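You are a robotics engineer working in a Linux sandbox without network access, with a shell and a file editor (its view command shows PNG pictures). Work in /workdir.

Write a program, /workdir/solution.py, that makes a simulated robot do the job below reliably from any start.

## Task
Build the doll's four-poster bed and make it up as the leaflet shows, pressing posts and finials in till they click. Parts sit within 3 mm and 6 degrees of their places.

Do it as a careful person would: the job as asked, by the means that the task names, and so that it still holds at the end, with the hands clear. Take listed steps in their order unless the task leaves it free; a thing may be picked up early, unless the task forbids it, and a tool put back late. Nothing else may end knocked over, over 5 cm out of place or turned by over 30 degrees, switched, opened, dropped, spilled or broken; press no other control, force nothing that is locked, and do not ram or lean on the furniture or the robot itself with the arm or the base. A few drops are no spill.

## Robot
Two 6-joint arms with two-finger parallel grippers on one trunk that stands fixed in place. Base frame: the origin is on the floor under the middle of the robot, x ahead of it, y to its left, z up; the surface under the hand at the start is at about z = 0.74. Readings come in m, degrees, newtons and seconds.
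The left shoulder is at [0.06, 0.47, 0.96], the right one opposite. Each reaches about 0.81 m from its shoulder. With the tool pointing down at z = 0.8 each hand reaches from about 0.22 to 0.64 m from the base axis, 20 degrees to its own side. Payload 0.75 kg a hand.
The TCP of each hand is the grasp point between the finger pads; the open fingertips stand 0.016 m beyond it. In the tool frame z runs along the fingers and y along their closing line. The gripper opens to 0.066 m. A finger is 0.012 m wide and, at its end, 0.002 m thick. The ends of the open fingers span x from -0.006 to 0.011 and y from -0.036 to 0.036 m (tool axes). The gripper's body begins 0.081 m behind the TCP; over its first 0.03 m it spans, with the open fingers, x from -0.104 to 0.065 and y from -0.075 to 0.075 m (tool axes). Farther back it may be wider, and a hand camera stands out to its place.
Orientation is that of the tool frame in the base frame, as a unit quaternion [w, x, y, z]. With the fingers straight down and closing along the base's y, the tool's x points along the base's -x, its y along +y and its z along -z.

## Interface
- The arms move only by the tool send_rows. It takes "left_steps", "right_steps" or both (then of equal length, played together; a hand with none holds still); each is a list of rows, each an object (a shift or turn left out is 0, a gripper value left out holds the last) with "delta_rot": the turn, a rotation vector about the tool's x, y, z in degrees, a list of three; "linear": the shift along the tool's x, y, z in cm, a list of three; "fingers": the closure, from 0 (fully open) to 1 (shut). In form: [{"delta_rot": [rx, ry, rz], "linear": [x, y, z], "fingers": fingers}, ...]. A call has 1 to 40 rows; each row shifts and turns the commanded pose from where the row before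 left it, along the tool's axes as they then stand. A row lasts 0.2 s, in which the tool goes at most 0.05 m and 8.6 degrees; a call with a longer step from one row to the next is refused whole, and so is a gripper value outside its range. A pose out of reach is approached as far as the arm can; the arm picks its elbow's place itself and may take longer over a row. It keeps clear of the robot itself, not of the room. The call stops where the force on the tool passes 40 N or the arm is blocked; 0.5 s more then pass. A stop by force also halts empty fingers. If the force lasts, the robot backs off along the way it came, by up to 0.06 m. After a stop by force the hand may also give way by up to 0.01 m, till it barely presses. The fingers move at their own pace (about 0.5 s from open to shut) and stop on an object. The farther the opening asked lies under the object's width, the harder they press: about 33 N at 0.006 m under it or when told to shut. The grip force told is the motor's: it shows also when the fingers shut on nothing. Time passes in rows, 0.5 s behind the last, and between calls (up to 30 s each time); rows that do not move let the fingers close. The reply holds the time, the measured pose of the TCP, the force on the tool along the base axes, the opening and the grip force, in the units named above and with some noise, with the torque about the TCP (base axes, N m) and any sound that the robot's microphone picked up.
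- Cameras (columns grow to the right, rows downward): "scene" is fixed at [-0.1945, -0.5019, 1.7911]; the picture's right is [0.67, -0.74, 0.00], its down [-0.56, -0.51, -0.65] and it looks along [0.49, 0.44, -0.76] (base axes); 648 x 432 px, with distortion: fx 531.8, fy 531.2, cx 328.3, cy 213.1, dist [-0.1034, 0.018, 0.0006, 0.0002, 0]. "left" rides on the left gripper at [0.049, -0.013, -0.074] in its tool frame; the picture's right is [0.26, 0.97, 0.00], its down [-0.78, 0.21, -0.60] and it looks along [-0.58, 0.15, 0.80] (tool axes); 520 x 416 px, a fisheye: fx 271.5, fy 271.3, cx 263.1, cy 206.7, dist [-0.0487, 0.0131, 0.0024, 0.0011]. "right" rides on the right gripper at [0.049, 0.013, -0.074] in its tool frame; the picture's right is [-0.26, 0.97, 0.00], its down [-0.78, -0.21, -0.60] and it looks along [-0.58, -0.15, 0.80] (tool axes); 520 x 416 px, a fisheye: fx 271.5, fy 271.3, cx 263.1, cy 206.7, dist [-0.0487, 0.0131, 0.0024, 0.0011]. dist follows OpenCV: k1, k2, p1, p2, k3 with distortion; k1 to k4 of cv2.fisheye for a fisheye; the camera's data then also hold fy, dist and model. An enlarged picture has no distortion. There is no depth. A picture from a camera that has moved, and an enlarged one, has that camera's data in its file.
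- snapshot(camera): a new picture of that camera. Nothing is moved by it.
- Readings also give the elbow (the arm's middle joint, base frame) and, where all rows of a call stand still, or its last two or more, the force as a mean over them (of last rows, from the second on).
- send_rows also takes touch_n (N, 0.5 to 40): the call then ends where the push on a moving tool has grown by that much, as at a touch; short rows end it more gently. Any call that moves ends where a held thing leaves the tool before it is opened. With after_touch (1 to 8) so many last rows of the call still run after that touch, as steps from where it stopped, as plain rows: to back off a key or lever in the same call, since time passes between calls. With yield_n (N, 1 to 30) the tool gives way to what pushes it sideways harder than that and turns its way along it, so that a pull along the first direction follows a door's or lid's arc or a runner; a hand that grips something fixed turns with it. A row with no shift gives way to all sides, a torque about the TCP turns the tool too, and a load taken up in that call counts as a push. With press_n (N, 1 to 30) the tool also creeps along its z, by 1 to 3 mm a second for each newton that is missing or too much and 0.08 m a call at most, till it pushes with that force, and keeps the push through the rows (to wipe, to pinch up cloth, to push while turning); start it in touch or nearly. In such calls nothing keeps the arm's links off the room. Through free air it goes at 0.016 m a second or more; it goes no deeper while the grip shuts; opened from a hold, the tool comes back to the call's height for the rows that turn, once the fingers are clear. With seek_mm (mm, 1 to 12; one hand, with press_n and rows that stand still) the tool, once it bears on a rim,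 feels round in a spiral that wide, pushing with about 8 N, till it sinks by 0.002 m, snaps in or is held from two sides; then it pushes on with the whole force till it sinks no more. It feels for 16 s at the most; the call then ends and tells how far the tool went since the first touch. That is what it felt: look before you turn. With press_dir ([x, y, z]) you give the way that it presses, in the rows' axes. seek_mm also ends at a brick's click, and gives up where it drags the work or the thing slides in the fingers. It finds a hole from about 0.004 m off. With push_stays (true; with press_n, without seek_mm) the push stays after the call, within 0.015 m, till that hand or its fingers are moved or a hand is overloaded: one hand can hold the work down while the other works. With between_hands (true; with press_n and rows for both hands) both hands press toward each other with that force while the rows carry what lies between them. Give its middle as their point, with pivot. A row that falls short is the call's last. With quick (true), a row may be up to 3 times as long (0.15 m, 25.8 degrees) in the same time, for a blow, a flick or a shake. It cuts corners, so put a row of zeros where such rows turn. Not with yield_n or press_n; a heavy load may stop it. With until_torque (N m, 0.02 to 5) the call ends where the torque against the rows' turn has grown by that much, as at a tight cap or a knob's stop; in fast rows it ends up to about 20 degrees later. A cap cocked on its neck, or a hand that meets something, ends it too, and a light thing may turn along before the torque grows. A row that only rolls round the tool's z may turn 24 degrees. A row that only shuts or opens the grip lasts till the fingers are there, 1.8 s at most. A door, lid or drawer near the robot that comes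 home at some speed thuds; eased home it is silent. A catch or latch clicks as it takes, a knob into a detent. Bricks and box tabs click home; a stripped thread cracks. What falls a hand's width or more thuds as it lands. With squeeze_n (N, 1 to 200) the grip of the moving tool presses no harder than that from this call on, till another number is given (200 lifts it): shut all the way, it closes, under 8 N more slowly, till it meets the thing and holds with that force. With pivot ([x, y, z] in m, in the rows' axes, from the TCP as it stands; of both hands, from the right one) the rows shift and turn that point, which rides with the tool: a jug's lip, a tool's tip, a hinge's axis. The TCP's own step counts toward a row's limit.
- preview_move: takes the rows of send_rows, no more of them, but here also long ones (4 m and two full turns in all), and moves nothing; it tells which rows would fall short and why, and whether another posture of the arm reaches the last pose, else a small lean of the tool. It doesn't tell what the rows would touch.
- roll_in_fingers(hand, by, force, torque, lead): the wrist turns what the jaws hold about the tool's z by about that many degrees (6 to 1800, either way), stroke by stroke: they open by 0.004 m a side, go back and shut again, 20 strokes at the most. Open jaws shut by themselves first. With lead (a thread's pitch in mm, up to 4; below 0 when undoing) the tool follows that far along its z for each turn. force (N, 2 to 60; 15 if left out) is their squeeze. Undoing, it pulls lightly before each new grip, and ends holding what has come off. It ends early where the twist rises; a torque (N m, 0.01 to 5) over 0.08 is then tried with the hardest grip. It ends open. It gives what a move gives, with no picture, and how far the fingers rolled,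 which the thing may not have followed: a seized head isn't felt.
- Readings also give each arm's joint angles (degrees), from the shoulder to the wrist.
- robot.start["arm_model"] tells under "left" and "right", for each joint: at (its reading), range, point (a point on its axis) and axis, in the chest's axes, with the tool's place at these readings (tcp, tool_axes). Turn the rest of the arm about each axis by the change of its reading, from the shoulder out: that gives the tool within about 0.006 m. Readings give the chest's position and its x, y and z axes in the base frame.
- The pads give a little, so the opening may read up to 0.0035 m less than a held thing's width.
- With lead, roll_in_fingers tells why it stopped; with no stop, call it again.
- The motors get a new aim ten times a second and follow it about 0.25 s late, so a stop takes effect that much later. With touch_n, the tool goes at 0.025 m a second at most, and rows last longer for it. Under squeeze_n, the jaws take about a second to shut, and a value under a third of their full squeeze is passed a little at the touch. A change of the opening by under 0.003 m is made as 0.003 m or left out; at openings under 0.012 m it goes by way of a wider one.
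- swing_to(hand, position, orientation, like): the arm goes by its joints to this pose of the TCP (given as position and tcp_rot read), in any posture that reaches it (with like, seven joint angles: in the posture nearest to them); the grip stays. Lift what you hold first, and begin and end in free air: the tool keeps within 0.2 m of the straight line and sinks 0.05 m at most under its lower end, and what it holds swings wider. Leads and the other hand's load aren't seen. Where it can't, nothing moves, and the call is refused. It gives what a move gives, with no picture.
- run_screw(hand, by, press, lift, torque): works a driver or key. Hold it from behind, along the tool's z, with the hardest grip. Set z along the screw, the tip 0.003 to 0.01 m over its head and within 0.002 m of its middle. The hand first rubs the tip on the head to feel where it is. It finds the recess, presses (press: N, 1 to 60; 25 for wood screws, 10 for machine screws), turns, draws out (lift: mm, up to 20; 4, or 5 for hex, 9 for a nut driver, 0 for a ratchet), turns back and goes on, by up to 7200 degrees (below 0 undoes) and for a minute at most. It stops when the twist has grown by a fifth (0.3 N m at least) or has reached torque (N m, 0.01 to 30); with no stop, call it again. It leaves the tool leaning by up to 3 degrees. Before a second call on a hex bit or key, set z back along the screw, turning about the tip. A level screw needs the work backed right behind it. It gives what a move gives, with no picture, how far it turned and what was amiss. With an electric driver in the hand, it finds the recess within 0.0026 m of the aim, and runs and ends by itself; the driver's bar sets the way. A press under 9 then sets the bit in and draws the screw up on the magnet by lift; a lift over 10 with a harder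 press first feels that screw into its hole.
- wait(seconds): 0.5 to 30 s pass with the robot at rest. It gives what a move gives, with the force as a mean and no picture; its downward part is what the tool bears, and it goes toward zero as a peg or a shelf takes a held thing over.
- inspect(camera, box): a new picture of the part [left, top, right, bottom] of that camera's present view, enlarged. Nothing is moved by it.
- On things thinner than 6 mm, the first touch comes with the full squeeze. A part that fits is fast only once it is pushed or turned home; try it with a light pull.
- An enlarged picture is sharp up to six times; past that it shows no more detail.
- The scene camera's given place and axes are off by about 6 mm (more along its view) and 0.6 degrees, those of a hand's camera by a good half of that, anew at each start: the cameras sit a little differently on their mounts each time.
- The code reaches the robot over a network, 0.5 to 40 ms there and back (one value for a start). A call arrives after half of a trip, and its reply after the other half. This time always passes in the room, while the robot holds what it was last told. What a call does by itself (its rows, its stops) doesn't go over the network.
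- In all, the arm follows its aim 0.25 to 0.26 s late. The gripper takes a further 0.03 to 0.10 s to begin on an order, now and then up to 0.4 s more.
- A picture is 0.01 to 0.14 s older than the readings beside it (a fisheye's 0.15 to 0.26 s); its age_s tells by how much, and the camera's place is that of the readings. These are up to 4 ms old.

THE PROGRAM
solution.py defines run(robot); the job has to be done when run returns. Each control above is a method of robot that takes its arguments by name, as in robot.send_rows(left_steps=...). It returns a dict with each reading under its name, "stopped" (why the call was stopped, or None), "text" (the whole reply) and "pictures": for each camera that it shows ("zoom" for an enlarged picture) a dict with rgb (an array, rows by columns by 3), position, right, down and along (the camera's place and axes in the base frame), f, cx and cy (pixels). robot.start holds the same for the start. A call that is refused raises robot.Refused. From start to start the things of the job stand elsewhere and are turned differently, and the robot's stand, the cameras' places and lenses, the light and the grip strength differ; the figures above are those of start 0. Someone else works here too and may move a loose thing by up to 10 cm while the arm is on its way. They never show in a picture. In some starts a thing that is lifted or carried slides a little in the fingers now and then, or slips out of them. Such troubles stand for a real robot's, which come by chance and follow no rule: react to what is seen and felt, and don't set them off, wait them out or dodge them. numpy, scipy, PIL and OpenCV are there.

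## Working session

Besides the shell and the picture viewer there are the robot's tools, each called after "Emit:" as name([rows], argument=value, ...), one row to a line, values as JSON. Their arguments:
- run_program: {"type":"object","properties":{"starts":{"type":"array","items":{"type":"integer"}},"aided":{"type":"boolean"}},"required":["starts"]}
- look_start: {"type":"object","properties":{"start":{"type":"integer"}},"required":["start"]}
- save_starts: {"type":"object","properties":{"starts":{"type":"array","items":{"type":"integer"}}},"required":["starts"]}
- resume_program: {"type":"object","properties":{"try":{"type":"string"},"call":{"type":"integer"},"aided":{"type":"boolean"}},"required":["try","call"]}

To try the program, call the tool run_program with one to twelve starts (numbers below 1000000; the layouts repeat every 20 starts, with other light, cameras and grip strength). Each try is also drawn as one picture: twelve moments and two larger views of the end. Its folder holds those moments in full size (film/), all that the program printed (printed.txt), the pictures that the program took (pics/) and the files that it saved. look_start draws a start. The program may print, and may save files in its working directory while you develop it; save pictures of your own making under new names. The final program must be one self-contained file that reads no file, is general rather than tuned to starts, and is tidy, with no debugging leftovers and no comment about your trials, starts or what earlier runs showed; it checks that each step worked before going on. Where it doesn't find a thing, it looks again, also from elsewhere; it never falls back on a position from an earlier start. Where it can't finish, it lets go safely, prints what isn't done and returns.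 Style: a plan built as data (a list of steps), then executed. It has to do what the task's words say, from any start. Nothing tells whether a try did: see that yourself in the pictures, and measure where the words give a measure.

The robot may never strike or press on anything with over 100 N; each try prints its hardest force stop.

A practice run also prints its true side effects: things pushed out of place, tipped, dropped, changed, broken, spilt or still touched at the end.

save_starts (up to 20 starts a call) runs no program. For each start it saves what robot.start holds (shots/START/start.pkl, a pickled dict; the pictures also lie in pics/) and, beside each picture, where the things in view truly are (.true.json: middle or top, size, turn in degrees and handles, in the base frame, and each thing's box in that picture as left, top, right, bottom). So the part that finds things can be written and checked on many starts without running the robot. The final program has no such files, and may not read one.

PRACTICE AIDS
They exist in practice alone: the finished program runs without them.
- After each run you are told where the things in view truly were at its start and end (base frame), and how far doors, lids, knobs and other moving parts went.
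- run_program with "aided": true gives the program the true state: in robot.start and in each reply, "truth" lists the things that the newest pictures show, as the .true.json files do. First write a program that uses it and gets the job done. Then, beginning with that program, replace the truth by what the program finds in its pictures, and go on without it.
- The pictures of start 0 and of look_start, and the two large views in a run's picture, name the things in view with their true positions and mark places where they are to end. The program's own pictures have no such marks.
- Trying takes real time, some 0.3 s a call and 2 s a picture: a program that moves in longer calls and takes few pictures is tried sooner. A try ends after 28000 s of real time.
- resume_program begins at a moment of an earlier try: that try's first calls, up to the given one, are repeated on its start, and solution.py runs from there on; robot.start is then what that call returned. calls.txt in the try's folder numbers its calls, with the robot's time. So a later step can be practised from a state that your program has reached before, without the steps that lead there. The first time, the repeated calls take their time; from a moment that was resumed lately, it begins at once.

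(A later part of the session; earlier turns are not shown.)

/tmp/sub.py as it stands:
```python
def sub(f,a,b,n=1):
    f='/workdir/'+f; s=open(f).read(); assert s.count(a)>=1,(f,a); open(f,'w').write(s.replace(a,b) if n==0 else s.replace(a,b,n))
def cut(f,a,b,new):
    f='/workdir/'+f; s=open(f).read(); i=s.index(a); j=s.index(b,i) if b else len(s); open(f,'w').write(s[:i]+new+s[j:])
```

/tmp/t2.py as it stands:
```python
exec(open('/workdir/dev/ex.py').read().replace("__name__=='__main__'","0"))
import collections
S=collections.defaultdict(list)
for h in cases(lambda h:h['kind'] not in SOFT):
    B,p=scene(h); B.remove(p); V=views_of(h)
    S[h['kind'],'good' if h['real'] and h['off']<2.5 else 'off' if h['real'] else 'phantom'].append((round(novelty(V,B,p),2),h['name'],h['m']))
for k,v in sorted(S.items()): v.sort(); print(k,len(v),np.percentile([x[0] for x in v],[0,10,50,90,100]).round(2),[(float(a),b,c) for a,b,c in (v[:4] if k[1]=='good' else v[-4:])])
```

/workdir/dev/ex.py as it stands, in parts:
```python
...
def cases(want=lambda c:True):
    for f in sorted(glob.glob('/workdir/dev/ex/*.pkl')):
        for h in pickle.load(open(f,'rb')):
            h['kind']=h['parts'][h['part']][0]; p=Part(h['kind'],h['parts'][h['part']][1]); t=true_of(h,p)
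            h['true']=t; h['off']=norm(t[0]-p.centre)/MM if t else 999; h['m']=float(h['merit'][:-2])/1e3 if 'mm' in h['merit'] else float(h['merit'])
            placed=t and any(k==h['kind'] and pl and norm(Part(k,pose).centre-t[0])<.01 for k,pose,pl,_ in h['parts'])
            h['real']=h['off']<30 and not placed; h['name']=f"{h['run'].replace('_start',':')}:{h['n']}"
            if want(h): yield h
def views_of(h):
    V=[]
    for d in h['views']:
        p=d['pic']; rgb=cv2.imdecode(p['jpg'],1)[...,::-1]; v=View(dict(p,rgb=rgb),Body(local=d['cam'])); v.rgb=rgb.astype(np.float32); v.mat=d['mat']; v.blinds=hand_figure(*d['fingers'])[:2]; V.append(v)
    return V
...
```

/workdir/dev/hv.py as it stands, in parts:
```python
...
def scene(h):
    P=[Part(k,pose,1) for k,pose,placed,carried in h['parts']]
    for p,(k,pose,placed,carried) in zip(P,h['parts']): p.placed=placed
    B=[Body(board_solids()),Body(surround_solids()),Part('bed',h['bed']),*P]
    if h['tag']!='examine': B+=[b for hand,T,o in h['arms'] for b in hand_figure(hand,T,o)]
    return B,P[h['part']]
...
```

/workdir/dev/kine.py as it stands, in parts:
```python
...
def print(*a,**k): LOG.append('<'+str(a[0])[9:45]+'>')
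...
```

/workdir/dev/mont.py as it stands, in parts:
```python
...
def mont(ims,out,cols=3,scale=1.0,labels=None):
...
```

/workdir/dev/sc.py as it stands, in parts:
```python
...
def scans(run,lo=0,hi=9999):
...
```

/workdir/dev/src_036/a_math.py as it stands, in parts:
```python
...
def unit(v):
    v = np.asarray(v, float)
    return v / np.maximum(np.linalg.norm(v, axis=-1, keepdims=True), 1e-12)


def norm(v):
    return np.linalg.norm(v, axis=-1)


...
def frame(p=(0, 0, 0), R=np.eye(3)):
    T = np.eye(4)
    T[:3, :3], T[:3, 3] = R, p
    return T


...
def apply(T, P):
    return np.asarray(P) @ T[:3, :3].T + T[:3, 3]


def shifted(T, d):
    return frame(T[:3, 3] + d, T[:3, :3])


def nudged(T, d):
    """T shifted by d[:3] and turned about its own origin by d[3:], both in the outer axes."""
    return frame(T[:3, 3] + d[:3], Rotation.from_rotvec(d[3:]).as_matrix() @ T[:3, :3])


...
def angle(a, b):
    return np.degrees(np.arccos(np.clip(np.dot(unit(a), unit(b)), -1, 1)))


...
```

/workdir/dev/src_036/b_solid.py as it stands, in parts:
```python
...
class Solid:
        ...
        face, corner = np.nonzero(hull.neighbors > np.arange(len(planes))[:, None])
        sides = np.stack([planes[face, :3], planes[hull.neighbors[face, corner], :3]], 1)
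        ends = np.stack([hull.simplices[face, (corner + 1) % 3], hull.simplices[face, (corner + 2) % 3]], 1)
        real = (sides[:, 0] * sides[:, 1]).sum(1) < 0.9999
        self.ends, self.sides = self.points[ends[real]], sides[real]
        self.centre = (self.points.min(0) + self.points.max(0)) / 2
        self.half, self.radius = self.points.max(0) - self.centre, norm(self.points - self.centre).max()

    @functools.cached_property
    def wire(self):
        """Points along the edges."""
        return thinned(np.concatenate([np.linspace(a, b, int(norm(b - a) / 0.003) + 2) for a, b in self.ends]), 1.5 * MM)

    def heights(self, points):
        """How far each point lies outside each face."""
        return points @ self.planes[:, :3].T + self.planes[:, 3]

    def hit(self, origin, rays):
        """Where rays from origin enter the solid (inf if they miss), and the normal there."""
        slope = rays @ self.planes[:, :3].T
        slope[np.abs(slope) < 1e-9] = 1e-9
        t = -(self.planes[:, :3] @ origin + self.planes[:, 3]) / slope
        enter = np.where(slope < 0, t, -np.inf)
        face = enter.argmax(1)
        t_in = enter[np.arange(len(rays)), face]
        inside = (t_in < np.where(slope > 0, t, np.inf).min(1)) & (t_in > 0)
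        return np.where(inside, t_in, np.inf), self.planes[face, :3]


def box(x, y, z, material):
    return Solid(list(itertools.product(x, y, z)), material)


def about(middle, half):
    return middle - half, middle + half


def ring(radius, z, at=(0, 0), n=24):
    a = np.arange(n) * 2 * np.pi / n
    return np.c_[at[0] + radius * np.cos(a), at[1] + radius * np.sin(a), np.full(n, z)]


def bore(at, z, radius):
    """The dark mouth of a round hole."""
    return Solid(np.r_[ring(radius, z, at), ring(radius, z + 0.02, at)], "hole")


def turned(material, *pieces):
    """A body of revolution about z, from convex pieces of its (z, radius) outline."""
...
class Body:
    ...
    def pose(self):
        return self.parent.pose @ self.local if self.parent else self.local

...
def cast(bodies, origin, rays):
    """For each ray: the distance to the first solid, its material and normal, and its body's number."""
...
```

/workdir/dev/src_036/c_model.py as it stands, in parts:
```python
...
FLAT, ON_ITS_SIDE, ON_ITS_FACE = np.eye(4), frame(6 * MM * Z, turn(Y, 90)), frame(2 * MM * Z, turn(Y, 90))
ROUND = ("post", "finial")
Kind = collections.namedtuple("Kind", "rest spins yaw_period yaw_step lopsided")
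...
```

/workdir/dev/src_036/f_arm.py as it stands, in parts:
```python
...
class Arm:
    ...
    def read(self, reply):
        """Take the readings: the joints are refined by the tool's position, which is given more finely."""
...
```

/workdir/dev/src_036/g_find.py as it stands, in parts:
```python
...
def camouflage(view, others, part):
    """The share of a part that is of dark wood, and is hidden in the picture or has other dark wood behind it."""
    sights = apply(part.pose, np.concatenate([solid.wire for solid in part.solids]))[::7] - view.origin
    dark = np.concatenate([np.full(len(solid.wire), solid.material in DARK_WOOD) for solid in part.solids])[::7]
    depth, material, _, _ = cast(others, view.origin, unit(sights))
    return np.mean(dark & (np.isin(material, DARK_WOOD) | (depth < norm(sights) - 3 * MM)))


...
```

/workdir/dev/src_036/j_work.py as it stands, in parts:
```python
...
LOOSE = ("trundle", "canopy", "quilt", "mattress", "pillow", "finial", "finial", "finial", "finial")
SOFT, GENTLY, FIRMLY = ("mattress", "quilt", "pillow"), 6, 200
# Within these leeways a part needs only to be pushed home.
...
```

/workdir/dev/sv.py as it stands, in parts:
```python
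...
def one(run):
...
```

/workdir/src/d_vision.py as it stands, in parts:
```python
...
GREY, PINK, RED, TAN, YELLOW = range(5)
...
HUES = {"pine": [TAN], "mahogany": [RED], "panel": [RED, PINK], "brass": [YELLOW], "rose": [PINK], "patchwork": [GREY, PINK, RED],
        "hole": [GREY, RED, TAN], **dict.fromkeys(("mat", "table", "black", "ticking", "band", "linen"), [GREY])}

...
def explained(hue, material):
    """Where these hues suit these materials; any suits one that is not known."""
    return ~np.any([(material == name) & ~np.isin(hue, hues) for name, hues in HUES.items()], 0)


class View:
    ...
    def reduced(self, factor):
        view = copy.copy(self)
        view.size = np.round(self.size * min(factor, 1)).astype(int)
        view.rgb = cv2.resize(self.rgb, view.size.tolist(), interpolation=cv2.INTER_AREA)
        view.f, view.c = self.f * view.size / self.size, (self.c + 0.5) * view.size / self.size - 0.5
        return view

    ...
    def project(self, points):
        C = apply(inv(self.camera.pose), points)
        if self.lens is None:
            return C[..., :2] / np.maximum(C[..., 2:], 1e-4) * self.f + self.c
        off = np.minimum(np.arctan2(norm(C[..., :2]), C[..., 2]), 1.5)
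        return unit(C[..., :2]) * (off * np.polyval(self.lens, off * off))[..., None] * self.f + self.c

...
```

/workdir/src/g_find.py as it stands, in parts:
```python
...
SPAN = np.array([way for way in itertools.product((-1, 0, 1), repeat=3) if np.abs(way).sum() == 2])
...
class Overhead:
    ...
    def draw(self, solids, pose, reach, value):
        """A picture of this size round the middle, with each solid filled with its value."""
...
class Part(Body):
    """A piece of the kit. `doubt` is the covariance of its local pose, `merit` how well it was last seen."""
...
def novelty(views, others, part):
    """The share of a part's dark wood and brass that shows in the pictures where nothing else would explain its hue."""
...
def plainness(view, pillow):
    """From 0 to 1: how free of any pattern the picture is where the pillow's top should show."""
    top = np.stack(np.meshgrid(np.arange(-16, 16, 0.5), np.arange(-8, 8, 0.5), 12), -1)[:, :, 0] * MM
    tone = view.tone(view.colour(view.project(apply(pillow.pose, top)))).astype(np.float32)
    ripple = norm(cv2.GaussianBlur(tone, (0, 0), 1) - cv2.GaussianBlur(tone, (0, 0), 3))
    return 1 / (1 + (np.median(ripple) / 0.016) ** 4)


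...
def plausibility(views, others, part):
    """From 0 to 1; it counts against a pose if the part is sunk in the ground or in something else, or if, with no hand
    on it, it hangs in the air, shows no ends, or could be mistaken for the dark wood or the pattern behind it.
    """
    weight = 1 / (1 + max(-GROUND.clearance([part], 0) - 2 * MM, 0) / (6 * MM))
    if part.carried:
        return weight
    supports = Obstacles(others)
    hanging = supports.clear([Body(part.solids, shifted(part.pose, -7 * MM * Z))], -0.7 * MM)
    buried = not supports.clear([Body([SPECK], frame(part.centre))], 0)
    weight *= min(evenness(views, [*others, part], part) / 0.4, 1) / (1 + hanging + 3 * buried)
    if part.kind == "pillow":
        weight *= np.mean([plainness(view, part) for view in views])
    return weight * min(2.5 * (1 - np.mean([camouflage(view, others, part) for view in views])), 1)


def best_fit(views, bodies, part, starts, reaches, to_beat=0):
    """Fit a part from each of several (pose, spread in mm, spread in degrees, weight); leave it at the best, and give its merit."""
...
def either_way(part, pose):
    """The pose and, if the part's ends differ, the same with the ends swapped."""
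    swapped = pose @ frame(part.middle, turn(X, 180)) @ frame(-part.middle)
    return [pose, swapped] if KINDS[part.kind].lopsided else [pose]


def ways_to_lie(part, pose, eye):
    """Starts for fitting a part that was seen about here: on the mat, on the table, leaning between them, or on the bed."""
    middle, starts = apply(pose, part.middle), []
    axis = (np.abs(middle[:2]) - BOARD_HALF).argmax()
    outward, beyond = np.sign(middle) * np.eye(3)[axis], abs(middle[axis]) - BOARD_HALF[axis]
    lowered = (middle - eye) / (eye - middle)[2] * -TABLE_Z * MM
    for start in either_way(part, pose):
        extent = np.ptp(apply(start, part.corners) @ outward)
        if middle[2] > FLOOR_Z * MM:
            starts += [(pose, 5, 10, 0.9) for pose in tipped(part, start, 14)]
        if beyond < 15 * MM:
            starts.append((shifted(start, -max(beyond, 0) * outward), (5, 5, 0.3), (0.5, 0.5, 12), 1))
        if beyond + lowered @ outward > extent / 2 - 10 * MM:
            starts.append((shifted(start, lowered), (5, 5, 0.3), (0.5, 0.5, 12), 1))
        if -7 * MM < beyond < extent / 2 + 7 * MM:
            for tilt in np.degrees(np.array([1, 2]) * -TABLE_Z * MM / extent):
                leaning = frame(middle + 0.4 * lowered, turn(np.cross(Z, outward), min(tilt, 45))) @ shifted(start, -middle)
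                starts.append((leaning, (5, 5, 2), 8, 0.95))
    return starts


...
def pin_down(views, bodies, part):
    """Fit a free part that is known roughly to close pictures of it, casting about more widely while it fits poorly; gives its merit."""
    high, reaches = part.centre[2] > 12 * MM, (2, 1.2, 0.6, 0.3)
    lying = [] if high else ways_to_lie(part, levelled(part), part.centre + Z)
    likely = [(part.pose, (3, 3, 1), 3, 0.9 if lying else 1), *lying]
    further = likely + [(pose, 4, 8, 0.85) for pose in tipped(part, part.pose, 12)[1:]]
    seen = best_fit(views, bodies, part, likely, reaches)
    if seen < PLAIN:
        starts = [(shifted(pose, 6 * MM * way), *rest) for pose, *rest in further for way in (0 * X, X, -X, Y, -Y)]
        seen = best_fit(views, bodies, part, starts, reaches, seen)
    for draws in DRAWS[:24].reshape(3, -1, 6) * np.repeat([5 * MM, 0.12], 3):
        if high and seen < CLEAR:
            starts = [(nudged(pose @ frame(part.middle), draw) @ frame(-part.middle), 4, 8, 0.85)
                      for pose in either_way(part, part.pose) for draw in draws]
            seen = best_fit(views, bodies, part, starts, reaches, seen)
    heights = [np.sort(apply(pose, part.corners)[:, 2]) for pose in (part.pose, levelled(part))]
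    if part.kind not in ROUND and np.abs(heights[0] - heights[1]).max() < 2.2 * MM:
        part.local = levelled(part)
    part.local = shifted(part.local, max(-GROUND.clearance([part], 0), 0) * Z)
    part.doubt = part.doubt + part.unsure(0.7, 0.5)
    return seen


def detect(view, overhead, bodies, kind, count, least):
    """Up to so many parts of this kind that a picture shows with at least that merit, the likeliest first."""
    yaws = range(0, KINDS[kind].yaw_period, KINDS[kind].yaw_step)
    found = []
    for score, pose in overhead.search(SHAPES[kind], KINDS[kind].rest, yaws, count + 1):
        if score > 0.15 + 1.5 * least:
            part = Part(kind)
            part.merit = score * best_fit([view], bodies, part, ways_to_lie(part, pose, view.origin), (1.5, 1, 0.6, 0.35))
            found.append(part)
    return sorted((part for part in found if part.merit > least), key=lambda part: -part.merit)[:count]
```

```bash
cd /workdir && export OMP_NUM_THREADS=1 OPENBLAS_NUM_THREADS=1 && python3 - <<'E'
exec(open('/tmp/sub.py').read())
sub('src/d_vision.py','''        "hole": [GREY, RED, TAN], **dict.fromkeys(("mat", "table", "black", "ticking", "band", "linen"), [GREY])}''',
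'''        **dict.fromkeys(("hole", "brink", ""), [GREY, RED, TAN]),
        **dict.fromkeys(("mat", "table", "black", "ticking", "band", "linen"), [GREY])}''')
sub('src/d_vision.py','''    """Where these hues suit these materials; any suits one that is not known."""
    return ~np.any([(material == name) & ~np.isin(hue, hues) for name, hues in HUES.items()], 0)''',
'''    """Where these hues suit these materials."""
    return np.any([(material == name) & np.isin(hue, hues) for name, hues in HUES.items()], 0)''')
sub('src/g_find.py','''    on it, it hangs in the air, shows no ends, or could be mistaken for the dark wood or the pattern behind it.''','''    on it, it hangs in the air, shows no ends, or could be mistaken for what lies behind it.''')
sub('src/g_find.py','''        weight *= np.mean([plainness(view, part) for view in views])
    return weight * min(2.5 * (1 - np.mean([camouflage(view, others, part) for view in views])), 1)''','''        return weight * np.mean([plainness(view, part) for view in views])
    return weight if part.kind in SOFT else weight * min(novelty(views, others, part) / 0.3, 1)''')
sub('src/j_work.py','''SOFT, GENTLY, FIRMLY = ("mattress", "quilt", "pillow"), 6, 200''','''GENTLY, FIRMLY = 6, 200''')
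sub('src/c_model.py','''ROUND = ("post", "finial")''','''ROUND, SOFT = ("post", "finial"), ("mattress", "quilt", "pillow")''')
E
cat dev/env.py | head -20; python3 /tmp/t2.py; cat /tmp/t1.py
```

```text
import pickle,sys,json,glob,time,os
for f in sorted(glob.glob('/workdir/src/[a-z]_*.py')): exec(compile(open(f).read(),f,'exec'))
np.set_printoptions(precision=4,suppress=True,linewidth=200)
sys.path.insert(0,'/workdir/dev')
from mont import mont
def truth(start):
    T={}
    for c in ['scene','left','right']:
        for t in json.load(open(f'/workdir/shots/{start%20}/pics/000_{c}.true.json'))['things']: T[(t['name'],tuple(t['centre']))]=t
    tr=list(T.values()); b=[t for t in tr if 'grey' in t['name']][0]['centre']
    return tr,np.array([b[0],b[1],0.749])
def readpose(p,O=0): return frame(p['position']-O,Rotation.from_matrix(np.c_[p['right'],p['down'],p['along']]).as_matrix())
def draw(v,bodies,fitted,k=1.5,reach=3):
    im=cv2.resize(v.rgb.astype(np.uint8),None,fx=k,fy=k,interpolation=cv2.INTER_CUBIC)
    P,u,n,m,o=outline(v,bodies,fitted,4)
    if not len(P): return im
    off,s=find_edges(v,u,n,m,reach)
    for j,x in enumerate(u): cv2.circle(im,tuple(((x+0.5)*k*16-8).astype(int)),12,(0,255,0) if abs(off[j])<1.2 and s[j]>.12 else (255,0,255),-1,cv2.LINE_AA,4)
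    return im
def records(path):
('canopy', 'good') 19 [0.65 0.67 0.7  0.76 0.77] [(0.65, '036:124:735', 0.65), (0.66, '036:125:754', 0.6), (0.67, '036:126:607', 0.61), (0.68, '035:107:742', 0.67)]
('finial', 'good') 80 [0.82 0.91 0.95 0.97 0.99] [(0.82, '035:112:929', 0.23), (0.82, '036:120:879', 0.3), (0.85, '035:112:791', 0.6), (0.85, '036:128:845', 0.42)]
('finial', 'off') 4 [0.23 0.4  0.85 0.9  0.9 ] [(0.23, '036:126:836', 0.07), (0.8, '036:120:889', 0.34), (0.9, '035:100:698', 0.45), (0.9, '035:100:708', 0.5)]
('finial', 'phantom') 49 [0.   0.   0.   0.02 0.04] [(0.02, '036:136:877', 0.07), (0.02, '036:136:945', 0.0696), (0.02, '036:136:980', 0.08), (0.04, '036:136:915', 0.09)]
('footboard', 'good') 107 [0.59 0.96 0.97 0.98 0.99] [(0.59, '036:138:322', 0.48), (0.92, '035:102:253', 0.54), (0.94, '035:102:507', 0.62), (0.94, '036:128:266', 0.64)]
('footboard', 'off') 12 [0.5  0.52 0.86 0.94 0.98] [(0.9, '036:133:332', 0.19), (0.93, '036:133:221', 0.29), (0.94, '035:109:250', 0.46), (0.98, '036:128:208', 0.6)]
('footboard', 'phantom') 30 [0.   0.   0.01 0.03 0.12] [(0.03, '036:133:298', 0.29), (0.04, '036:133:318', 0.36), (0.05, '036:138:286', 0.35), (0.12, '036:138:292', 0.47)]
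('headboard', 'good') 3 [0.95 0.96 0.99 1.   1.  ] [(0.95, '036:133:114', 0.75), (0.99, '036:125:114', 0.68), (1.0, '035:109:139', 0.59)]
('headboard', 'off') 1 [0.88 0.88 0.88 0.88 0.88] [(0.88, '036:134:88', 0.55)]
('headboard', 'phantom') 19 [0.   0.   0.02 0.03 0.05] [(0.03, '036:124:184', 0.21), (0.03, '036:124:266', 0.37), (0.03, '036:124:272', 0.48), (0.05, '036:124:196', 0.19)]
('post', 'good') 27 [0.33 0.57 0.76 0.97 0.98] [(0.33, '035:114:947', 0.86), (0.55, '035:114:929', 0.57), (0.56, '035:114:941', 0.87), (0.57, '035:114:923', 0.86)]
('post', 'off') 2 [0.69 0.69 0.7  0.71 0.71] [(0.69, '035:114:911', 0.78), (0.71, '035:111:383', 0.57)]
('post', 'phantom') 11 [0.   0.   0.   0.04 0.07] [(0.0, '036:138:954', 0.24), (0.03, '036:138:998', 0.23), (0.04, '036:138:960', 0.29), (0.07, '036:138:966', 0.19)]
('trundle', 'good') 30 [0.52 0.58 0.75 0.86 0.94] [(0.52, '035:101:42', 0.82), (0.52, '036:120:42', 0.61), (0.56, '036:135:42', 0.64), (0.58, '035:102:42', 0.77)]
('trundle', 'phantom') 2 [0. 0. 0. 0. 0.] [(0.0, '035:109:52', 0.0324), (0.0, '035:109:58', 0.0248)]
exec(open('/workdir/dev/ex.py').read().replace("__name__=='__main__'","0"))
import collections
T=collections.defaultdict(list)
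for h in cases(lambda h:(h['real'] and h['m']>.55 and h['off']<2) or not h['real']):
    B,p=scene(h)
    if not h['real']: B.remove(p)
    for v in views_of(h):
        v=v.reduced(.2); g=np.stack(np.meshgrid(*map(np.arange,v.size)),-1).astype(float)
        d,m,n,o=cast(B+v.blinds,v.origin,v.rays(g.reshape(-1,2))); m=m.reshape(g.shape[:2]); o=o.reshape(m.shape); t=v.tone(v.rgb)
        for name in set(m.ravel()):
            for own in (0,1):
                k=ndimage.binary_erosion((m==name)&((o==(B.index(p) if h['real'] else -5))==own),iterations=2-own)
                if k.sum()>20: T[name,own].append(t[k][::7])
pickle.dump(dict(T),open('/tmp/tones.pkl','wb'))
for k,v in sorted(T.items()):
    a=np.concatenate(v); print(k,len(v),len(a),*np.percentile(a,[2,16,50,84,98],axis=0).T.round(2))
im=np.full((900,1800,3),255,np.uint8)
for j,(keys) in enumerate([[('pine',0),('mahogany',1)],[('pine',0),('panel',1)],[('pine',0),('brass',1)]]):
    for key,col in zip(keys,[(0,0,255),(255,0,0)]):
        a=np.concatenate(T[key]); a=a[np.random.permutation(len(a))[:12000]]
        for r,(y,lo,hi) in enumerate([(2,-2.5,1),(1,-.2,1.8)]):
            x=np.clip((a[:,0]+.1)/1.1*600,0,599).astype(int)+600*j; yy=np.clip((hi-a[:,y])/(hi-lo)*450,0,449).astype(int)+450*r; im[yy,x]=col
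cv2.imwrite('/tmp/a.png',im[...,::-1])
```

```bash
cd /workdir && export OMP_NUM_THREADS=1 OPENBLAS_NUM_THREADS=1 && python3 - <<'E'
exec(open('/tmp/sub.py').read())
sub('src/g_find.py','''def ways_to_lie(''','''@functools.cache
def skin(kind):
    """Points spread over the dark wood or brass of a part, taken from its middle, and the normals there."""
    part, random, found = Part(kind, np.eye(4)), np.random.default_rng(0), []
    for eye in SPAN:
        rays = unit(part.middle + random.uniform(-0.6, 0.6, (3000, 3)) * np.ptp(part.corners, axis=0).max() - eye)
        depth, material, normal, _ = cast([part], eye, rays)
        hit = material == part.solids[0].material
        found += list(np.c_[eye + depth[hit, None] * rays[hit] - part.middle, normal[hit]])
    return np.hsplit(random.permutation(found)[:250], 2)


def strangeness(view, others, part):
    """Maps of a picture: 1 where only the part can explain the hue, -1 where it cannot; and how far off the other things are."""
    pixels = np.stack(np.meshgrid(*map(np.arange, view.size)), -1).reshape(-1, 2)
    depth, behind, _, _ = (a.reshape(*view.size[::-1], -1)[..., 0] for a in cast(others + view.blinds, view.origin, view.rays(pixels)))
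    hue = view.hue(view.rgb)
    return np.float32([np.where(explained(hue, part.solids[0].material), ~explained(hue, behind), -1), np.minimum(depth, 1)])


def silhouettes(views, others, part):
    """Poses round about the present one, turned in any way, in which the part best covers what shows of its hue."""
    (points, normals), random = skin(part.kind), np.random.default_rng(0)
    views = [view.reduced(norm(view.origin - part.centre) / (0.8 * MM) / view.f[0]) for view in views]
    maps = [strangeness(view, others, part) for view in views]

    def cover(pool):
        turns, total = Rotation.from_rotvec(pool[:, 3:]).inv().as_matrix(), 0
        spots = pool[:, None, :3] + points @ turns
        for view, layers in zip(views, maps):
            pixels, sights = view.project(spots).astype(np.float32), spots - view.origin
            strange, depth = (cv2.remap(layer, pixels, None, cv2.INTER_LINEAR) for layer in layers)
            facing = np.maximum(-(normals @ turns * unit(sights)).sum(-1), 0)
            total += (facing * np.where(norm(sights) < depth + 2 * MM, strange, -0.3)).sum(1)
        return total

    pool = np.c_[part.centre + random.normal(0, 8 * MM, (1024, 3)), Rotation.random(1024, random).as_rotvec()]
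    for size in np.geomspace(1, 0.2, 8):
        scores = cover(pool)
        for _ in range(4096 // len(pool)):
            trial = pool + random.normal(0, size * np.repeat([5 * MM, 0.25], 3), pool.shape) * random.random(pool.shape) ** 2
            new = cover(trial)
            pool[new > scores], scores = trial[new > scores], np.maximum(new, scores)
        pool = pool[np.argsort(-scores)[:len(pool) // 2]]
    return [nudged(np.eye(4), best) @ frame(-part.middle) for best in pool]


def ways_to_lie(''')
E
cat > /tmp/t8.py <<'E'
exec(open('/workdir/dev/ex.py').read().replace("__name__=='__main__'","0"))
ims=[];lab=[]
for h in cases(lambda h:h['real'] and h['kind'] not in SOFT and (h['off']>2.5 or h['m']<.5)):
    B,p=scene(h); B.remove(p); V=views_of(h); t=time.time()
    S=silhouettes(V,B,p); t=time.time()-t
    offs=[round(norm(apply(T,p.middle)-h['true'][0])/MM,1) for T in S]
    m=best_fit(V,B,p,[(T,2,5,1) for T in S],(2,1.2,.6,.3))
    print(h['name'],h['kind'],'was',round(h['m'],2),round(h['off'],1),'sil',*offs,'t',round(t,1),'fit',round(m,2),round(norm(p.centre-h['true'][0])/MM,1),'tilt',round(angle(p.pose[:3,2],Z)),h['true'][2],flush=True)
    for v in V: ims.append(cv2.resize(draw(v,B+[p],[p],1),(300,300))); lab.append(h['name'])
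mont(ims,'/tmp/a.png',8,.7,lab)
E
python3 /tmp/t8.py
```

```text
035:100:698 finial was 0.45 3.7 sil 1.0 0.9 1.1 1.1 t 7.6 fit 0.41 1.2 tilt 90 90
035:100:708 finial was 0.5 3.4 sil 2.1 0.2 0.9 0.8 t 9.1 fit 0.39 2.1 tilt 88 90
035:101:164 footboard was 0.51 10.3 sil 1.3 3.0 2.9 2.8 t 9.8 fit 0.55 1.2 tilt 44 46
035:102:67 trundle was 0.49 0.6 sil 4.3 3.0 4.7 1.7 t 9.5 fit 0.76 0.8 tilt 19 18
035:107:910 finial was 0.49 1.1 sil 1.2 0.9 0.8 0.9 t 9.0 fit 0.5 1.0 tilt 89 90
035:108:42 trundle was 0.34 0.9 sil 2.5 2.3 2.6 1.9 t 10.0 fit 0.38 1.9 tilt 179 0
035:108:50 trundle was 0.44 0.8 sil 1.0 0.9 1.1 1.2 t 8.6 fit 0.52 0.7 tilt 0 0
035:109:220 footboard was 0.47 1.0 sil 2.9 6.3 6.1 4.1 t 5.9 fit 0.57 1.1 tilt 112 113
035:109:226 footboard was 0.43 2.2 sil 2.4 1.5 2.5 1.9 t 9.5 fit 0.19 2.3 tilt 59 113
035:109:250 footboard was 0.46 2.7 sil 0.8 0.8 3.1 2.8 t 5.5 fit 0.27 3.1 tilt 68 113
035:109:256 footboard was 0.44 1.8 sil 3.6 3.4 6.2 5.2 t 5.3 fit 0.21 3.5 tilt 63 113
035:111:383 post was 0.57 3.4 sil 14.9 3.6 2.3 3.6 t 5.5 fit 0.68 3.4 tilt 99 99
035:112:929 finial was 0.23 1.8 sil 1.0 1.0 0.9 0.9 t 4.4 fit 0.57 0.9 tilt 135 134
035:114:911 post was 0.78 3.0 sil 2.4 1.7 2.6 3.1 t 5.6 fit 0.83 3.1 tilt 90 90
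036:120:879 finial was 0.3 1.3 sil 2.7 2.8 2.9 3.3 t 4.8 fit 0.33 2.2 tilt 80 110
036:120:889 finial was 0.34 3.2 sil 0.6 1.0 1.2 0.5 t 7.5 fit 0.66 1.1 tilt 110 110
036:126:658 finial was 0.47 1.3 sil 0.9 1.0 0.9 2.0 t 6.1 fit 0.6 1.3 tilt 89 90
036:126:836 finial was 0.07 22.1 sil 2.1 2.0 0.4 0.5 t 8.9 fit 0.51 0.6 tilt 95 90
036:128:208 footboard was 0.6 2.8 sil 1.4 1.4 2.2 2.4 t 5.3 fit 0.8 2.9 tilt 88 90
036:128:226 footboard was 0.14 15.1 sil 2.5 1.9 1.3 1.7 t 6.9 fit 0.77 0.6 tilt 89 90
036:128:232 footboard was 0.22 8.0 sil 2.5 2.2 2.3 2.4 t 8.6 fit 0.41 1.9 tilt 90 90
036:128:845 finial was 0.42 1.4 sil 2.6 2.5 2.5 0.9 t 8.3 fit 0.32 1.8 tilt 81 90
036:133:221 footboard was 0.29 8.5 sil 1.0 1.0 1.0 0.9 t 5.9 fit 0.52 0.4 tilt 88 90
036:133:231 footboard was 0.27 10.1 sil 1.7 1.8 2.1 2.1 t 5.4 fit 0.66 0.9 tilt 89 90
036:133:280 footboard was 0.19 5.0 sil 1.5 1.3 1.2 1.6 t 5.7 fit 0.56 0.7 tilt 89 90
036:133:332 footboard was 0.19 3.6 sil 1.2 1.3 1.4 1.5 t 7.3 fit 0.5 0.5 tilt 89 90
036:134:88 headboard was 0.55 4.2 sil 4.2 4.3 3.5 3.4 t 5.3 fit 0.41 2.6 tilt 87 0
036:134:807 finial was 0.43 0.3 sil 1.9 1.9 2.0 1.5 t 4.3 fit 0.42 1.1 tilt 88 90
036:135:837 finial was 0.45 0.8 sil 0.8 0.8 0.8 0.4 t 5.7 fit 0.48 0.8 tilt 90 90
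036:136:657 finial was 0.49 0.6 sil 1.8 1.7 1.6 1.5 t 5.0 fit 0.47 1.2 tilt 89 90
036:138:165 footboard was 0.12 10.9 sil 6.9 5.9 8.0 8.4 t 5.8 fit 0.26 7.9 tilt 98 98
036:138:258 footboard was 0.1 9.0 sil 6.1 6.1 4.4 2.6 t 5.5 fit 0.28 3.1 tilt 82 98
036:138:312 footboard was 0.46 4.2 sil 2.1 2.7 2.8 2.8 t 5.2 fit 0.37 1.4 tilt 83 98
036:138:322 footboard was 0.48 0.6 sil 7.5 0.7 3.6 2.0 t 5.6 fit 0.42 0.5 tilt 83 98
```

```bash
cd /workdir && export OMP_NUM_THREADS=1 OPENBLAS_NUM_THREADS=1 && python3 - <<'E'
exec(open('/tmp/sub.py').read())
sub('src/g_find.py','random.permutation(found)[:250]','random.permutation(found)[:200]')
sub('src/g_find.py','np.geomspace(1, 0.2, 8)','np.geomspace(1, 0.25, 7)')
sub('src/g_find.py','''for way in (0 * X, X, -X, Y, -Y)]
        seen =''','''for way in (0 * X, X, -X, Y, -Y)]
        if part.kind not in SOFT:
            starts += [(pose, 2, 5, 0.87) for guess in silhouettes(views, bodies, part) for pose in either_way(part, guess)]
        seen =''')
sub('src/g_find.py','''def detect(''','''def blotch(view, others, part):
    """A pose of the part where a wide picture shows the largest patch of its hue that nothing else explains, if there is one."""
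    view, rest = view.reduced(270 / view.f[0]), KINDS[part.kind].rest
    patches, _ = ndimage.label(ndimage.binary_opening(strangeness(view, others, part)[0] > 0, iterations=2))
    for number, size in collections.Counter(patches[patches > 0]).most_common():
        ray = view.rays(np.argwhere(patches == number).mean(0, keepdims=True)[:, ::-1])
        (depth,), (material,), _, _ = cast(others, view.origin, ray)
        if size > 40 and material not in ("", "black"):
            return shifted(rest, view.origin + (depth - 8 * MM) * ray[0] - apply(rest, part.middle))
    return None


def detect(''')
E
cat dev/sv.py; ls -la runs/*/calls*.pkl | awk '{print $5,$9}' | tail -30; sed -n 20,60p dev/env.py
```

```text
exec(open('/workdir/dev/sc.py').read())
# replays the survey's detections
def one(run):
    parts=[Part(k) for k in LOOSE]; tr=None; fixed=None
    for h,v,B,spot in scans(run,0,40):
        tile=min(TILES,key=lambda t:norm(t-spot))
        if norm(tile-spot)>.02 or h['n']>int([l for l in open(f'/workdir/runs/{run}/log.txt') if 'DUMP survey' in l][0].split()[-1]): continue
        want=[p for p in parts if p.merit<SURE]
        B=[b for b in B if getattr(b,'kind','') not in LOOSE]+[p for p in parts if p not in want]
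        o=Overhead(v,B,tile,.17)
        for kind in dict.fromkeys(p.kind for p in want):
            w=[p for p in want if p.kind==kind]
            for f in detect(v,o,B,kind,len(w),.3):
                p=min(w,key=lambda p:(norm(p.centre-f.centre)>12*MM,p.merit))
                if f.merit>p.merit: p.local,p.merit=f.local,f.merit; w.remove(p)
                if f.merit>.45: o.blank(f)
    tr,O=truth(int(run.split('start')[1])); s=run
    for p in parts:
        e=min([norm(np.array(t['centre'])-O-p.centre) for t in tr if KIND.get(t['name'])==p.kind]+[9])
        s+=f" {p.kind[:3]} {p.merit:.2f}{'' if e<.012 else '!!'}"
    print(s,flush=True)
for run in sys.argv[1:]: one(run)
15046778 runs/019_start0/calls.pkl
15058538 runs/019_start13/calls.pkl
5554879 runs/019_start27/calls.pkl
5554788 runs/019_start4/calls.pkl
20161521 runs/020_start35/calls.pkl
20161597 runs/020_start4/calls.pkl
18528953 runs/021_start0/calls.pkl
18528443 runs/021_start10/calls.pkl
18528191 runs/021_start13/calls.pkl
18528114 runs/021_start16/calls.pkl
18528005 runs/021_start21/calls.pkl
18528966 runs/021_start34/calls.pkl
19071818 runs/023_start41/calls.pkl
19065333 runs/023_start44/calls.pkl
35409584 runs/026_start41/calls.pkl
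2161740 runs/029_start41/calls.pkl
23168979 runs/034_start101/calls.pkl
16580672 runs/034_start104/calls.pkl
33865826 runs/034_start107/calls.pkl
16580795 runs/034_start108/calls.pkl
28113786 runs/034_start112/calls.pkl
34714806 runs/034_start114/calls.pkl
33875866 runs/034_start117/calls.pkl
def records(path):
    f=open(path,'rb')
    while True:
        try: yield pickle.load(f)
        except (EOFError,pickle.UnpicklingError): return
def calls(run): return [r for f in sorted(glob.glob(f'/workdir/runs/{run}/calls*.pkl' if '/' not in run else run+'/calls*.pkl')) for r in records(f)]
def pics(run): return [(k,n,a,next(iter(r['pictures'].values()))) for k,(n,a,r) in enumerate(calls(run)) if n in('snapshot','inspect') and isinstance(r,dict)]
KIND={'linen trundle':'trundle','striped mattress':'mattress','patchwork quilt':'quilt','bed pillow':'pillow','canopy frame':'canopy','brass finial':'finial','bed post':'post','headboard':'headboard','footboard':'footboard'}
LYING=frame([0,0,.0059],turn(Y,90))
def middle_of(kind): P=np.concatenate([s.points for s in SHAPES[kind]]); return (P.min(0)+P.max(0))/2
def survey(run):
    out=[]
    for d in pickle.load(open(f'/workdir/runs/{run}/survey.pkl','rb')):
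        v=View(dict(rgb=d['rgb'],f=d['f'][0],fy=d['f'][1],cx=d['c'][0],cy=d['c'][1]),Body(local=d['cam'])); v.rgb=d['rgb'].astype(np.float32); v.mat=d['mat']
        out.append((v,d['centre'],hand_figure(d['hand'],d['T'],.066)))
    return out
def examined(kind):
    out=[]
    for f in sorted(glob.glob('/workdir/runs/*/examined.pkl')):
        for k,pose,vs,txt in pickle.load(open(f,'rb')):
            if k==kind:
                V=[]
                for d in vs:
                    v=View(dict(rgb=d['rgb'],f=d['f'][0],fy=d['f'][1],cx=d['c'][0],cy=d['c'][1]),Body(local=d['cam'])); v.rgb=d['rgb']; v.mat=d['mat']; V.append(v)
                out.append((pose,V,txt))
    return out
```

```bash
cd /workdir && export OMP_NUM_THREADS=1 OPENBLAS_NUM_THREADS=1 && cat dev/sc.py; (timeout 500 python3 dev/sv.py 034_start101 034_start104 034_start107 034_start108 > /tmp/o1.txt 2>&1 & timeout 500 python3 dev/sv.py 034_start112 034_start114 034_start117 > /tmp/o2.txt 2>&1; wait); cat /tmp/o1.txt /tmp/o2.txt; for s in 101 104 107 108 112 114 117; do grep -A16 -m1 "DUMP survey" runs/034_start$s/log.txt | head -0; done; grep -B3 -A3 -m1 "DUMP survey" runs/034_start101/log.txt | cut -c1-400
```

```text
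# offline: the scans of a run.  for h,v,B,spot in scans(run)
exec(open('/workdir/dev/hv.py').read())
def scans(run,lo=0,hi=9999):
    L=calls(run)
    for h in load_harvest(run):
        if h['part'] is None and lo<=h['n']<=hi:
            d=h['views'][0]; v=View(next(iter(L[d['call']][2]['pictures'].values())),Body(local=d['cam'])); v.mat=d['mat']
            sight=v.camera.pose[:3,:3]@turn(X,22)@Z; spot=v.origin-sight*v.origin[2]/sight[2]
            if v.origin[2]>.2:
                h['part']=0; h['tag']='x'; B,_=scene(h); h['O']=truth(int(run.split('start')[1]))[1]
                yield h,v,B,spot
034_start101 tru 1.44 can 0.85 qui 1.04 mat 0.97 pil 0.58 fin 1.10 fin 1.12 fin 1.31 fin 1.24
034_start104 tru 0.94 can 0.89 qui 0.69 mat 0.87 pil 0.56 fin 1.15 fin 1.07 fin 0.88 fin 1.19
034_start107 tru 1.01 can 1.17 qui 0.98 mat 0.86 pil 0.79 fin 1.04 fin 0.90 fin 0.78 fin 0.73
034_start108 tru 1.32 can 0.89 qui 0.97 mat 0.96 pil 0.68 fin 1.44 fin 0.90 fin 1.41 fin 1.00
034_start112 tru 1.46 can 1.12 qui 1.31 mat 0.85 pil 0.91 fin 0.62 fin 1.28 fin 1.36 fin 0.53!!
034_start114 tru 1.81 can 0.95 qui 1.06 mat 0.96 pil 0.89 fin 1.17 fin 1.04 fin 0.90 fin 1.26
034_start117 tru 0.79 can 1.06 qui 1.06 mat 0.91 pil 1.21 fin 0.88 fin 1.43 fin 1.36 fin 0.00!!
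[11 16] calibrated left 0.91 [-6.4  2.4  2.8] [ 0.09 -0.06 -0.07]
[27 54] calibrated right 0.79 [ 2.5 -4.5  0.3] [ 0.38  0.14 -0.15]
DUMP survey call 36
[42 86] examined 0.86 trundle@[-116.1   44.8    9.3] yaw94.4 tilt0.4 (true [-116   45    9] 94 0)
[42 86] plan left 0.39 True 10 10
[46 94] seen 0.73 trundle@[-116.3   44.7    8.9] yaw94.4 tilt0.2 (true [-116   45    9] 94 0)
```

```bash
cd /workdir && export OMP_NUM_THREADS=1 OPENBLAS_NUM_THREADS=1 && cat > /tmp/t9.py <<'E'
exec(open('/workdir/dev/sc.py').read())
for run in sys.argv[1:]:
    for h,v,B,spot in scans(run):
        s=''
        for kind in ('finial','post','headboard'):
            t=time.time(); p=Part(kind); T=blotch(v,B,p)
            if T is not None:
                c=apply(T,p.middle); tr=sorted((norm(np.array(t['centre'])-h['O']-c),t['name']) for t in h['truth'] or [] if t['name'] in KIND)[:1]
                s+=f" {kind} {(c*1e3).round()} {[(round(a*1e3),b) for a,b in tr]}"
        print(run[-3:],h['n'],(spot*1e3).round()[:2],'lost:',[k[:4] for k,pose,_,_ in h['parts'] if pose[2,3]<-.5],s,round(time.time()-t,1),flush=True)
E
(timeout 550 python3 /tmp/t9.py 034_start101 034_start107 034_start112  > /tmp/o1.txt 2>&1 & timeout 550 python3 /tmp/t9.py 034_start114 034_start117 > /tmp/o2.txt 2>&1; wait); cat /tmp/o1.txt /tmp/o2.txt | sed "s/'//g; s/  */ /g" | cut -c1-230
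```

```text
101 13 [ 91. 115.] lost: [trun, cano, quil, matt, pill, fini, fini, fini, fini] finial [109. 140. 8.] [(2, brass finial)] post [-68. 20. 7.] [(55, linen trundle)] headboard [ 90. 322. 6.] [(37, patchwork quilt)] 1.7
101 15 [-99. 105.] lost: [trun, cano, quil, pill, fini, fini, fini] finial [-172. 132. -1.] [(3, brass finial)] post [-158. 14. 8.] [(53, linen trundle)] headboard [-158. 14. 8.] [(53, linen trundle)] 2.0
101 17 [-96. 320.] lost: [cano, quil, fini] finial [121. 98. 23.] [(48, brass finial)] headboard [ 92. 321. 6.] [(35, patchwork quilt)] 1.8
101 19 [ 90. 318.] lost: [cano, quil] finial [ 7. 99. 24.] [(96, striped mattress)] headboard [ 90. 320. 8.] [(36, patchwork quilt)] 2.3
101 29 [ 86. -121.] lost: [cano] post [ -19. -235. 8.] [(11, canopy frame)] headboard [ -19. -235. 8.] [(10, canopy frame)] 1.6
101 31 [-101. -107.] lost: [] finial [ -83. -316. 6.] [(1, brass finial)] post [-198. -14. 9.] [(101, linen trundle)] headboard [-198. -14. 9.] [(101, linen trundle)] 2.5
101 33 [ -95. -318.] lost: [] finial [ -84. -315. 8.] [(2, brass finial)] 2.0
101 35 [ 84. -319.] lost: [] 1.9
101 62 [-67. 18.] lost: [trun] headboard [ -11. -155. 13.] [(75, canopy frame)] 2.0
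107 13 [ 92. 118.] lost: [trun, cano, quil, matt, pill, fini, fini, fini, fini] finial [ 149. -205. 5.] [(2, brass finial)] headboard [ -9. 342. 7.] [(37, patchwork quilt)] 1.5
107 15 [-102. 106.] lost: [trun, cano, quil, pill, fini, fini, fini] finial [-211. -11. -2.] [(109, linen trundle)] post [-128. 25. 8.] [(36, linen trundle)] headboard [-128. 25. 8.] [(36, linen trundle)] 1.7
107 17 [-95. 317.] lost: [cano, quil, fini, fini, fini] finial [-199. 121. -2.] [(51, bed pillow)] headboard [ -9. 342. 7.] [(36, patchwork quilt)] 1.7
107 19 [ 91. 319.] lost: [cano, fini] finial [ 78. 251. 7.] [(2, brass finial)] 1.8
107 29 [ 76. -120.] lost: [cano] finial [ 67. -369. 6.] [(1, brass finial)] post [ -13. -210. 7.] [(10, canopy frame)] headboard [ -13. -207. 7.] [(10, canopy frame)] 2.3
107 31 [-96. -96.] lost: [] finial [-202. -111. -1.] [(120, footboard)] 1.9
107 33 [-100. -320.] lost: [] finial [-198. -260. -1.] [(117, footboard)] 1.7
107 35 [ 84. -317.] lost: [] finial [ 67. -366. 8.] [(3, brass finial)] 1.5
112 13 [ 88. 117.] lost: [trun, cano, quil, matt, pill, fini, fini, fini, fini] finial [ 82. 382. 6.] [(2, brass finial)] headboard [ 59. 316. 6.] [(36, patchwork quilt)] 2.0
112 15 [-99. 96.] lost: [trun, cano, quil, pill, fini, fini, fini, fini] finial [-157. 163. 8.] [(2, brass finial)] post [-150. -17. 8.] [(30, linen trundle)] headboard [-150. -17. 8.] [(30, linen trundle)] 2.4
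112 17 [-102. 318.] lost: [cano, quil, fini, fini, fini] finial [ 82. 382. 6.] [(2, brass finial)] headboard [ 61. 315. 6.] [(35, patchwork quilt)] 1.6
112 19 [ 87. 320.] lost: [cano, quil, fini, fini, fini] finial [ 82. 382. 8.] [(3, brass finial)] headboard [ 60. 314. 8.] [(36, patchwork quilt)] 2.0
112 29 [ 92. -118.] lost: [cano, fini, fini] finial [ 4. -182. 8.] [(2, brass finial)] post [ 4. -282. 7.] [(7, canopy frame)] headboard [ 4. -279. 7.] [(10, canopy frame)] 2.5
112 31 [-100. -105.] lost: [] headboard [ -36. -280. 13.] [(42, canopy frame)] 1.5
112 33 [ -94. -318.] lost: [] headboard [ -37. -292. 15.] [(43, canopy frame)] 1.7
112 35 [ 89. -317.] lost: [] finial [ 147. -395. -2.] [(3, brass finial)] 1.4
114 13 [ 90. 119.] lost: [trun, cano, quil, matt, pill, fini, fini, fini, fini] finial [-79. 179. 7.] [(2, brass finial)] post [-64. -49. 6.] [(53, linen trundle)] headboard [-64. -49. 6.] [(53, linen trundle)] 2.0
114 15 [-101. 103.] lost: [trun, cano, matt, pill, fini, fini, fini, fini] finial [-87. 248. 6.] [(1, brass finial)] post [-129. -13. 8.] [(37, linen trundle)] headboard [-129. -13. 8.] [(37, linen trundle)] 1.4
114 17 [-98. 318.] lost: [trun, cano, matt, fini] 1.4
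114 19 [ 91. 319.] lost: [trun, cano, fini] 1.6
114 29 [ 90. -118.] lost: [trun, cano, fini] finial [ 143. -244. 7.] [(1, brass finial)] post [-84. -36. 7.] [(35, linen trundle)] headboard [-84. -36. 7.] [(35, linen trundle)] 2.9
114 31 [-105. -106.] lost: [trun, cano] finial [-145. -298. 6.] [(1, brass finial)] post [ 30. -446. -4.] [(45, canopy frame)] headboard [ 20. -421. -4.] [(20, canopy frame)] 1.7
114 33 [ -96. -319.] lost: [cano] finial [-145. -298. 8.] [(2, brass finial)] post [ 42. -396. -3.] [(24, canopy frame)] headboard [ 18. -397. -3.] [(10, canopy frame)] 1.8
114 35 [ 92. -318.] lost: [] 1.7
114 111 [-73. 159.] lost: [head] post [-90. 164. 8.] [(6, headboard)] headboard [-91. 164. 8.] [(6, headboard)] 2.0
117 13 [ 90. 119.] lost: [trun, cano, quil, matt, pill, fini, fini, fini, fini] finial [110. 310. 6.] [(3, brass finial)] headboard [-26. 187. 8.] [(36, patchwork quilt)] 1.9
117 15 [-99. 104.] lost: [trun, cano, matt, pill, fini, fini, fini] finial [-173. 282. -3.] [(1, brass finial)] post [-144. 96. 8.] [(27, linen trundle)] headboard [-144. 96. 8.] [(27, linen trundle)] 1.9
117 17 [-96. 320.] lost: [cano, matt, pill, fini, fini] finial [-174. 282. -1.] [(2, brass finial)] 1.7
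117 19 [ 90. 319.] lost: [cano, matt, fini] finial [107. 312. 8.] [(2, brass finial)] 1.4
117 29 [ 77. -120.] lost: [cano] post [ -5. -273. 7.] [(15, canopy frame)] headboard [ -5. -270. 7.] [(18, canopy frame)] 2.0
117 31 [-100. -97.] lost: [] finial [-127. -83. 8.] [(2, brass finial)] headboard [ -44. -287. 14.] [(41, canopy frame)] 2.2
117 33 [ -98. -318.] lost: [] finial [ 124. -172. 5.] [(2, brass finial)] 1.9
117 35 [ 88. -319.] lost: [] finial [ 115. -170. 7.] [(8, brass finial)] 1.3
```

```bash
cd /workdir && export OMP_NUM_THREADS=1 OPENBLAS_NUM_THREADS=1 && cat > /tmp/t9.py <<'E'
exec(open('/workdir/dev/sc.py').read())
ims=[];lab=[]
PAL=np.uint8([[128,128,128],[255,100,200],[200,0,0],[220,170,90],[255,255,0]])
want={'034_start101':(17,31),'034_start107':(31,),'034_start112':(33,35),'034_start114':(111,)}
for run in want:
    for h,v,B,spot in scans(run):
        if h['n'] not in want[run]: continue
        v=v.reduced(270/v.f[0]); im=PAL[v.hue(v.rgb)]//2
        for kind,col in (('finial',(0,255,0)),('headboard',(0,255,255))):
            m=ndimage.binary_opening(strangeness(v,B,Part(kind))[0]>0,iterations=2); im[m]=col
            print(run,h['n'],kind,sorted(np.bincount(ndimage.label(m)[0].ravel())[1:].tolist())[::-1][:6])
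        ims+=[v.rgb.astype(np.uint8),im]; lab+=[f"{run[-3:]}:{h['n']}"]*2
mont(ims,'/tmp/a.png',4,1,lab)
E
python3 /tmp/t9.py
```

```text
034_start101 17 finial [126, 76]
034_start101 17 headboard [70, 63, 18, 18, 18, 13]
034_start101 31 finial [197, 177]
034_start101 31 headboard [61, 13, 13]
034_start107 31 finial [1433, 208, 48, 21]
034_start107 31 headboard []
034_start112 33 finial [38]
034_start112 33 headboard [51, 24, 22, 22, 22, 18]
034_start112 35 finial [78]
034_start112 35 headboard [23, 23, 13]
034_start114 111 finial []
034_start114 111 headboard [2559, 33]
```

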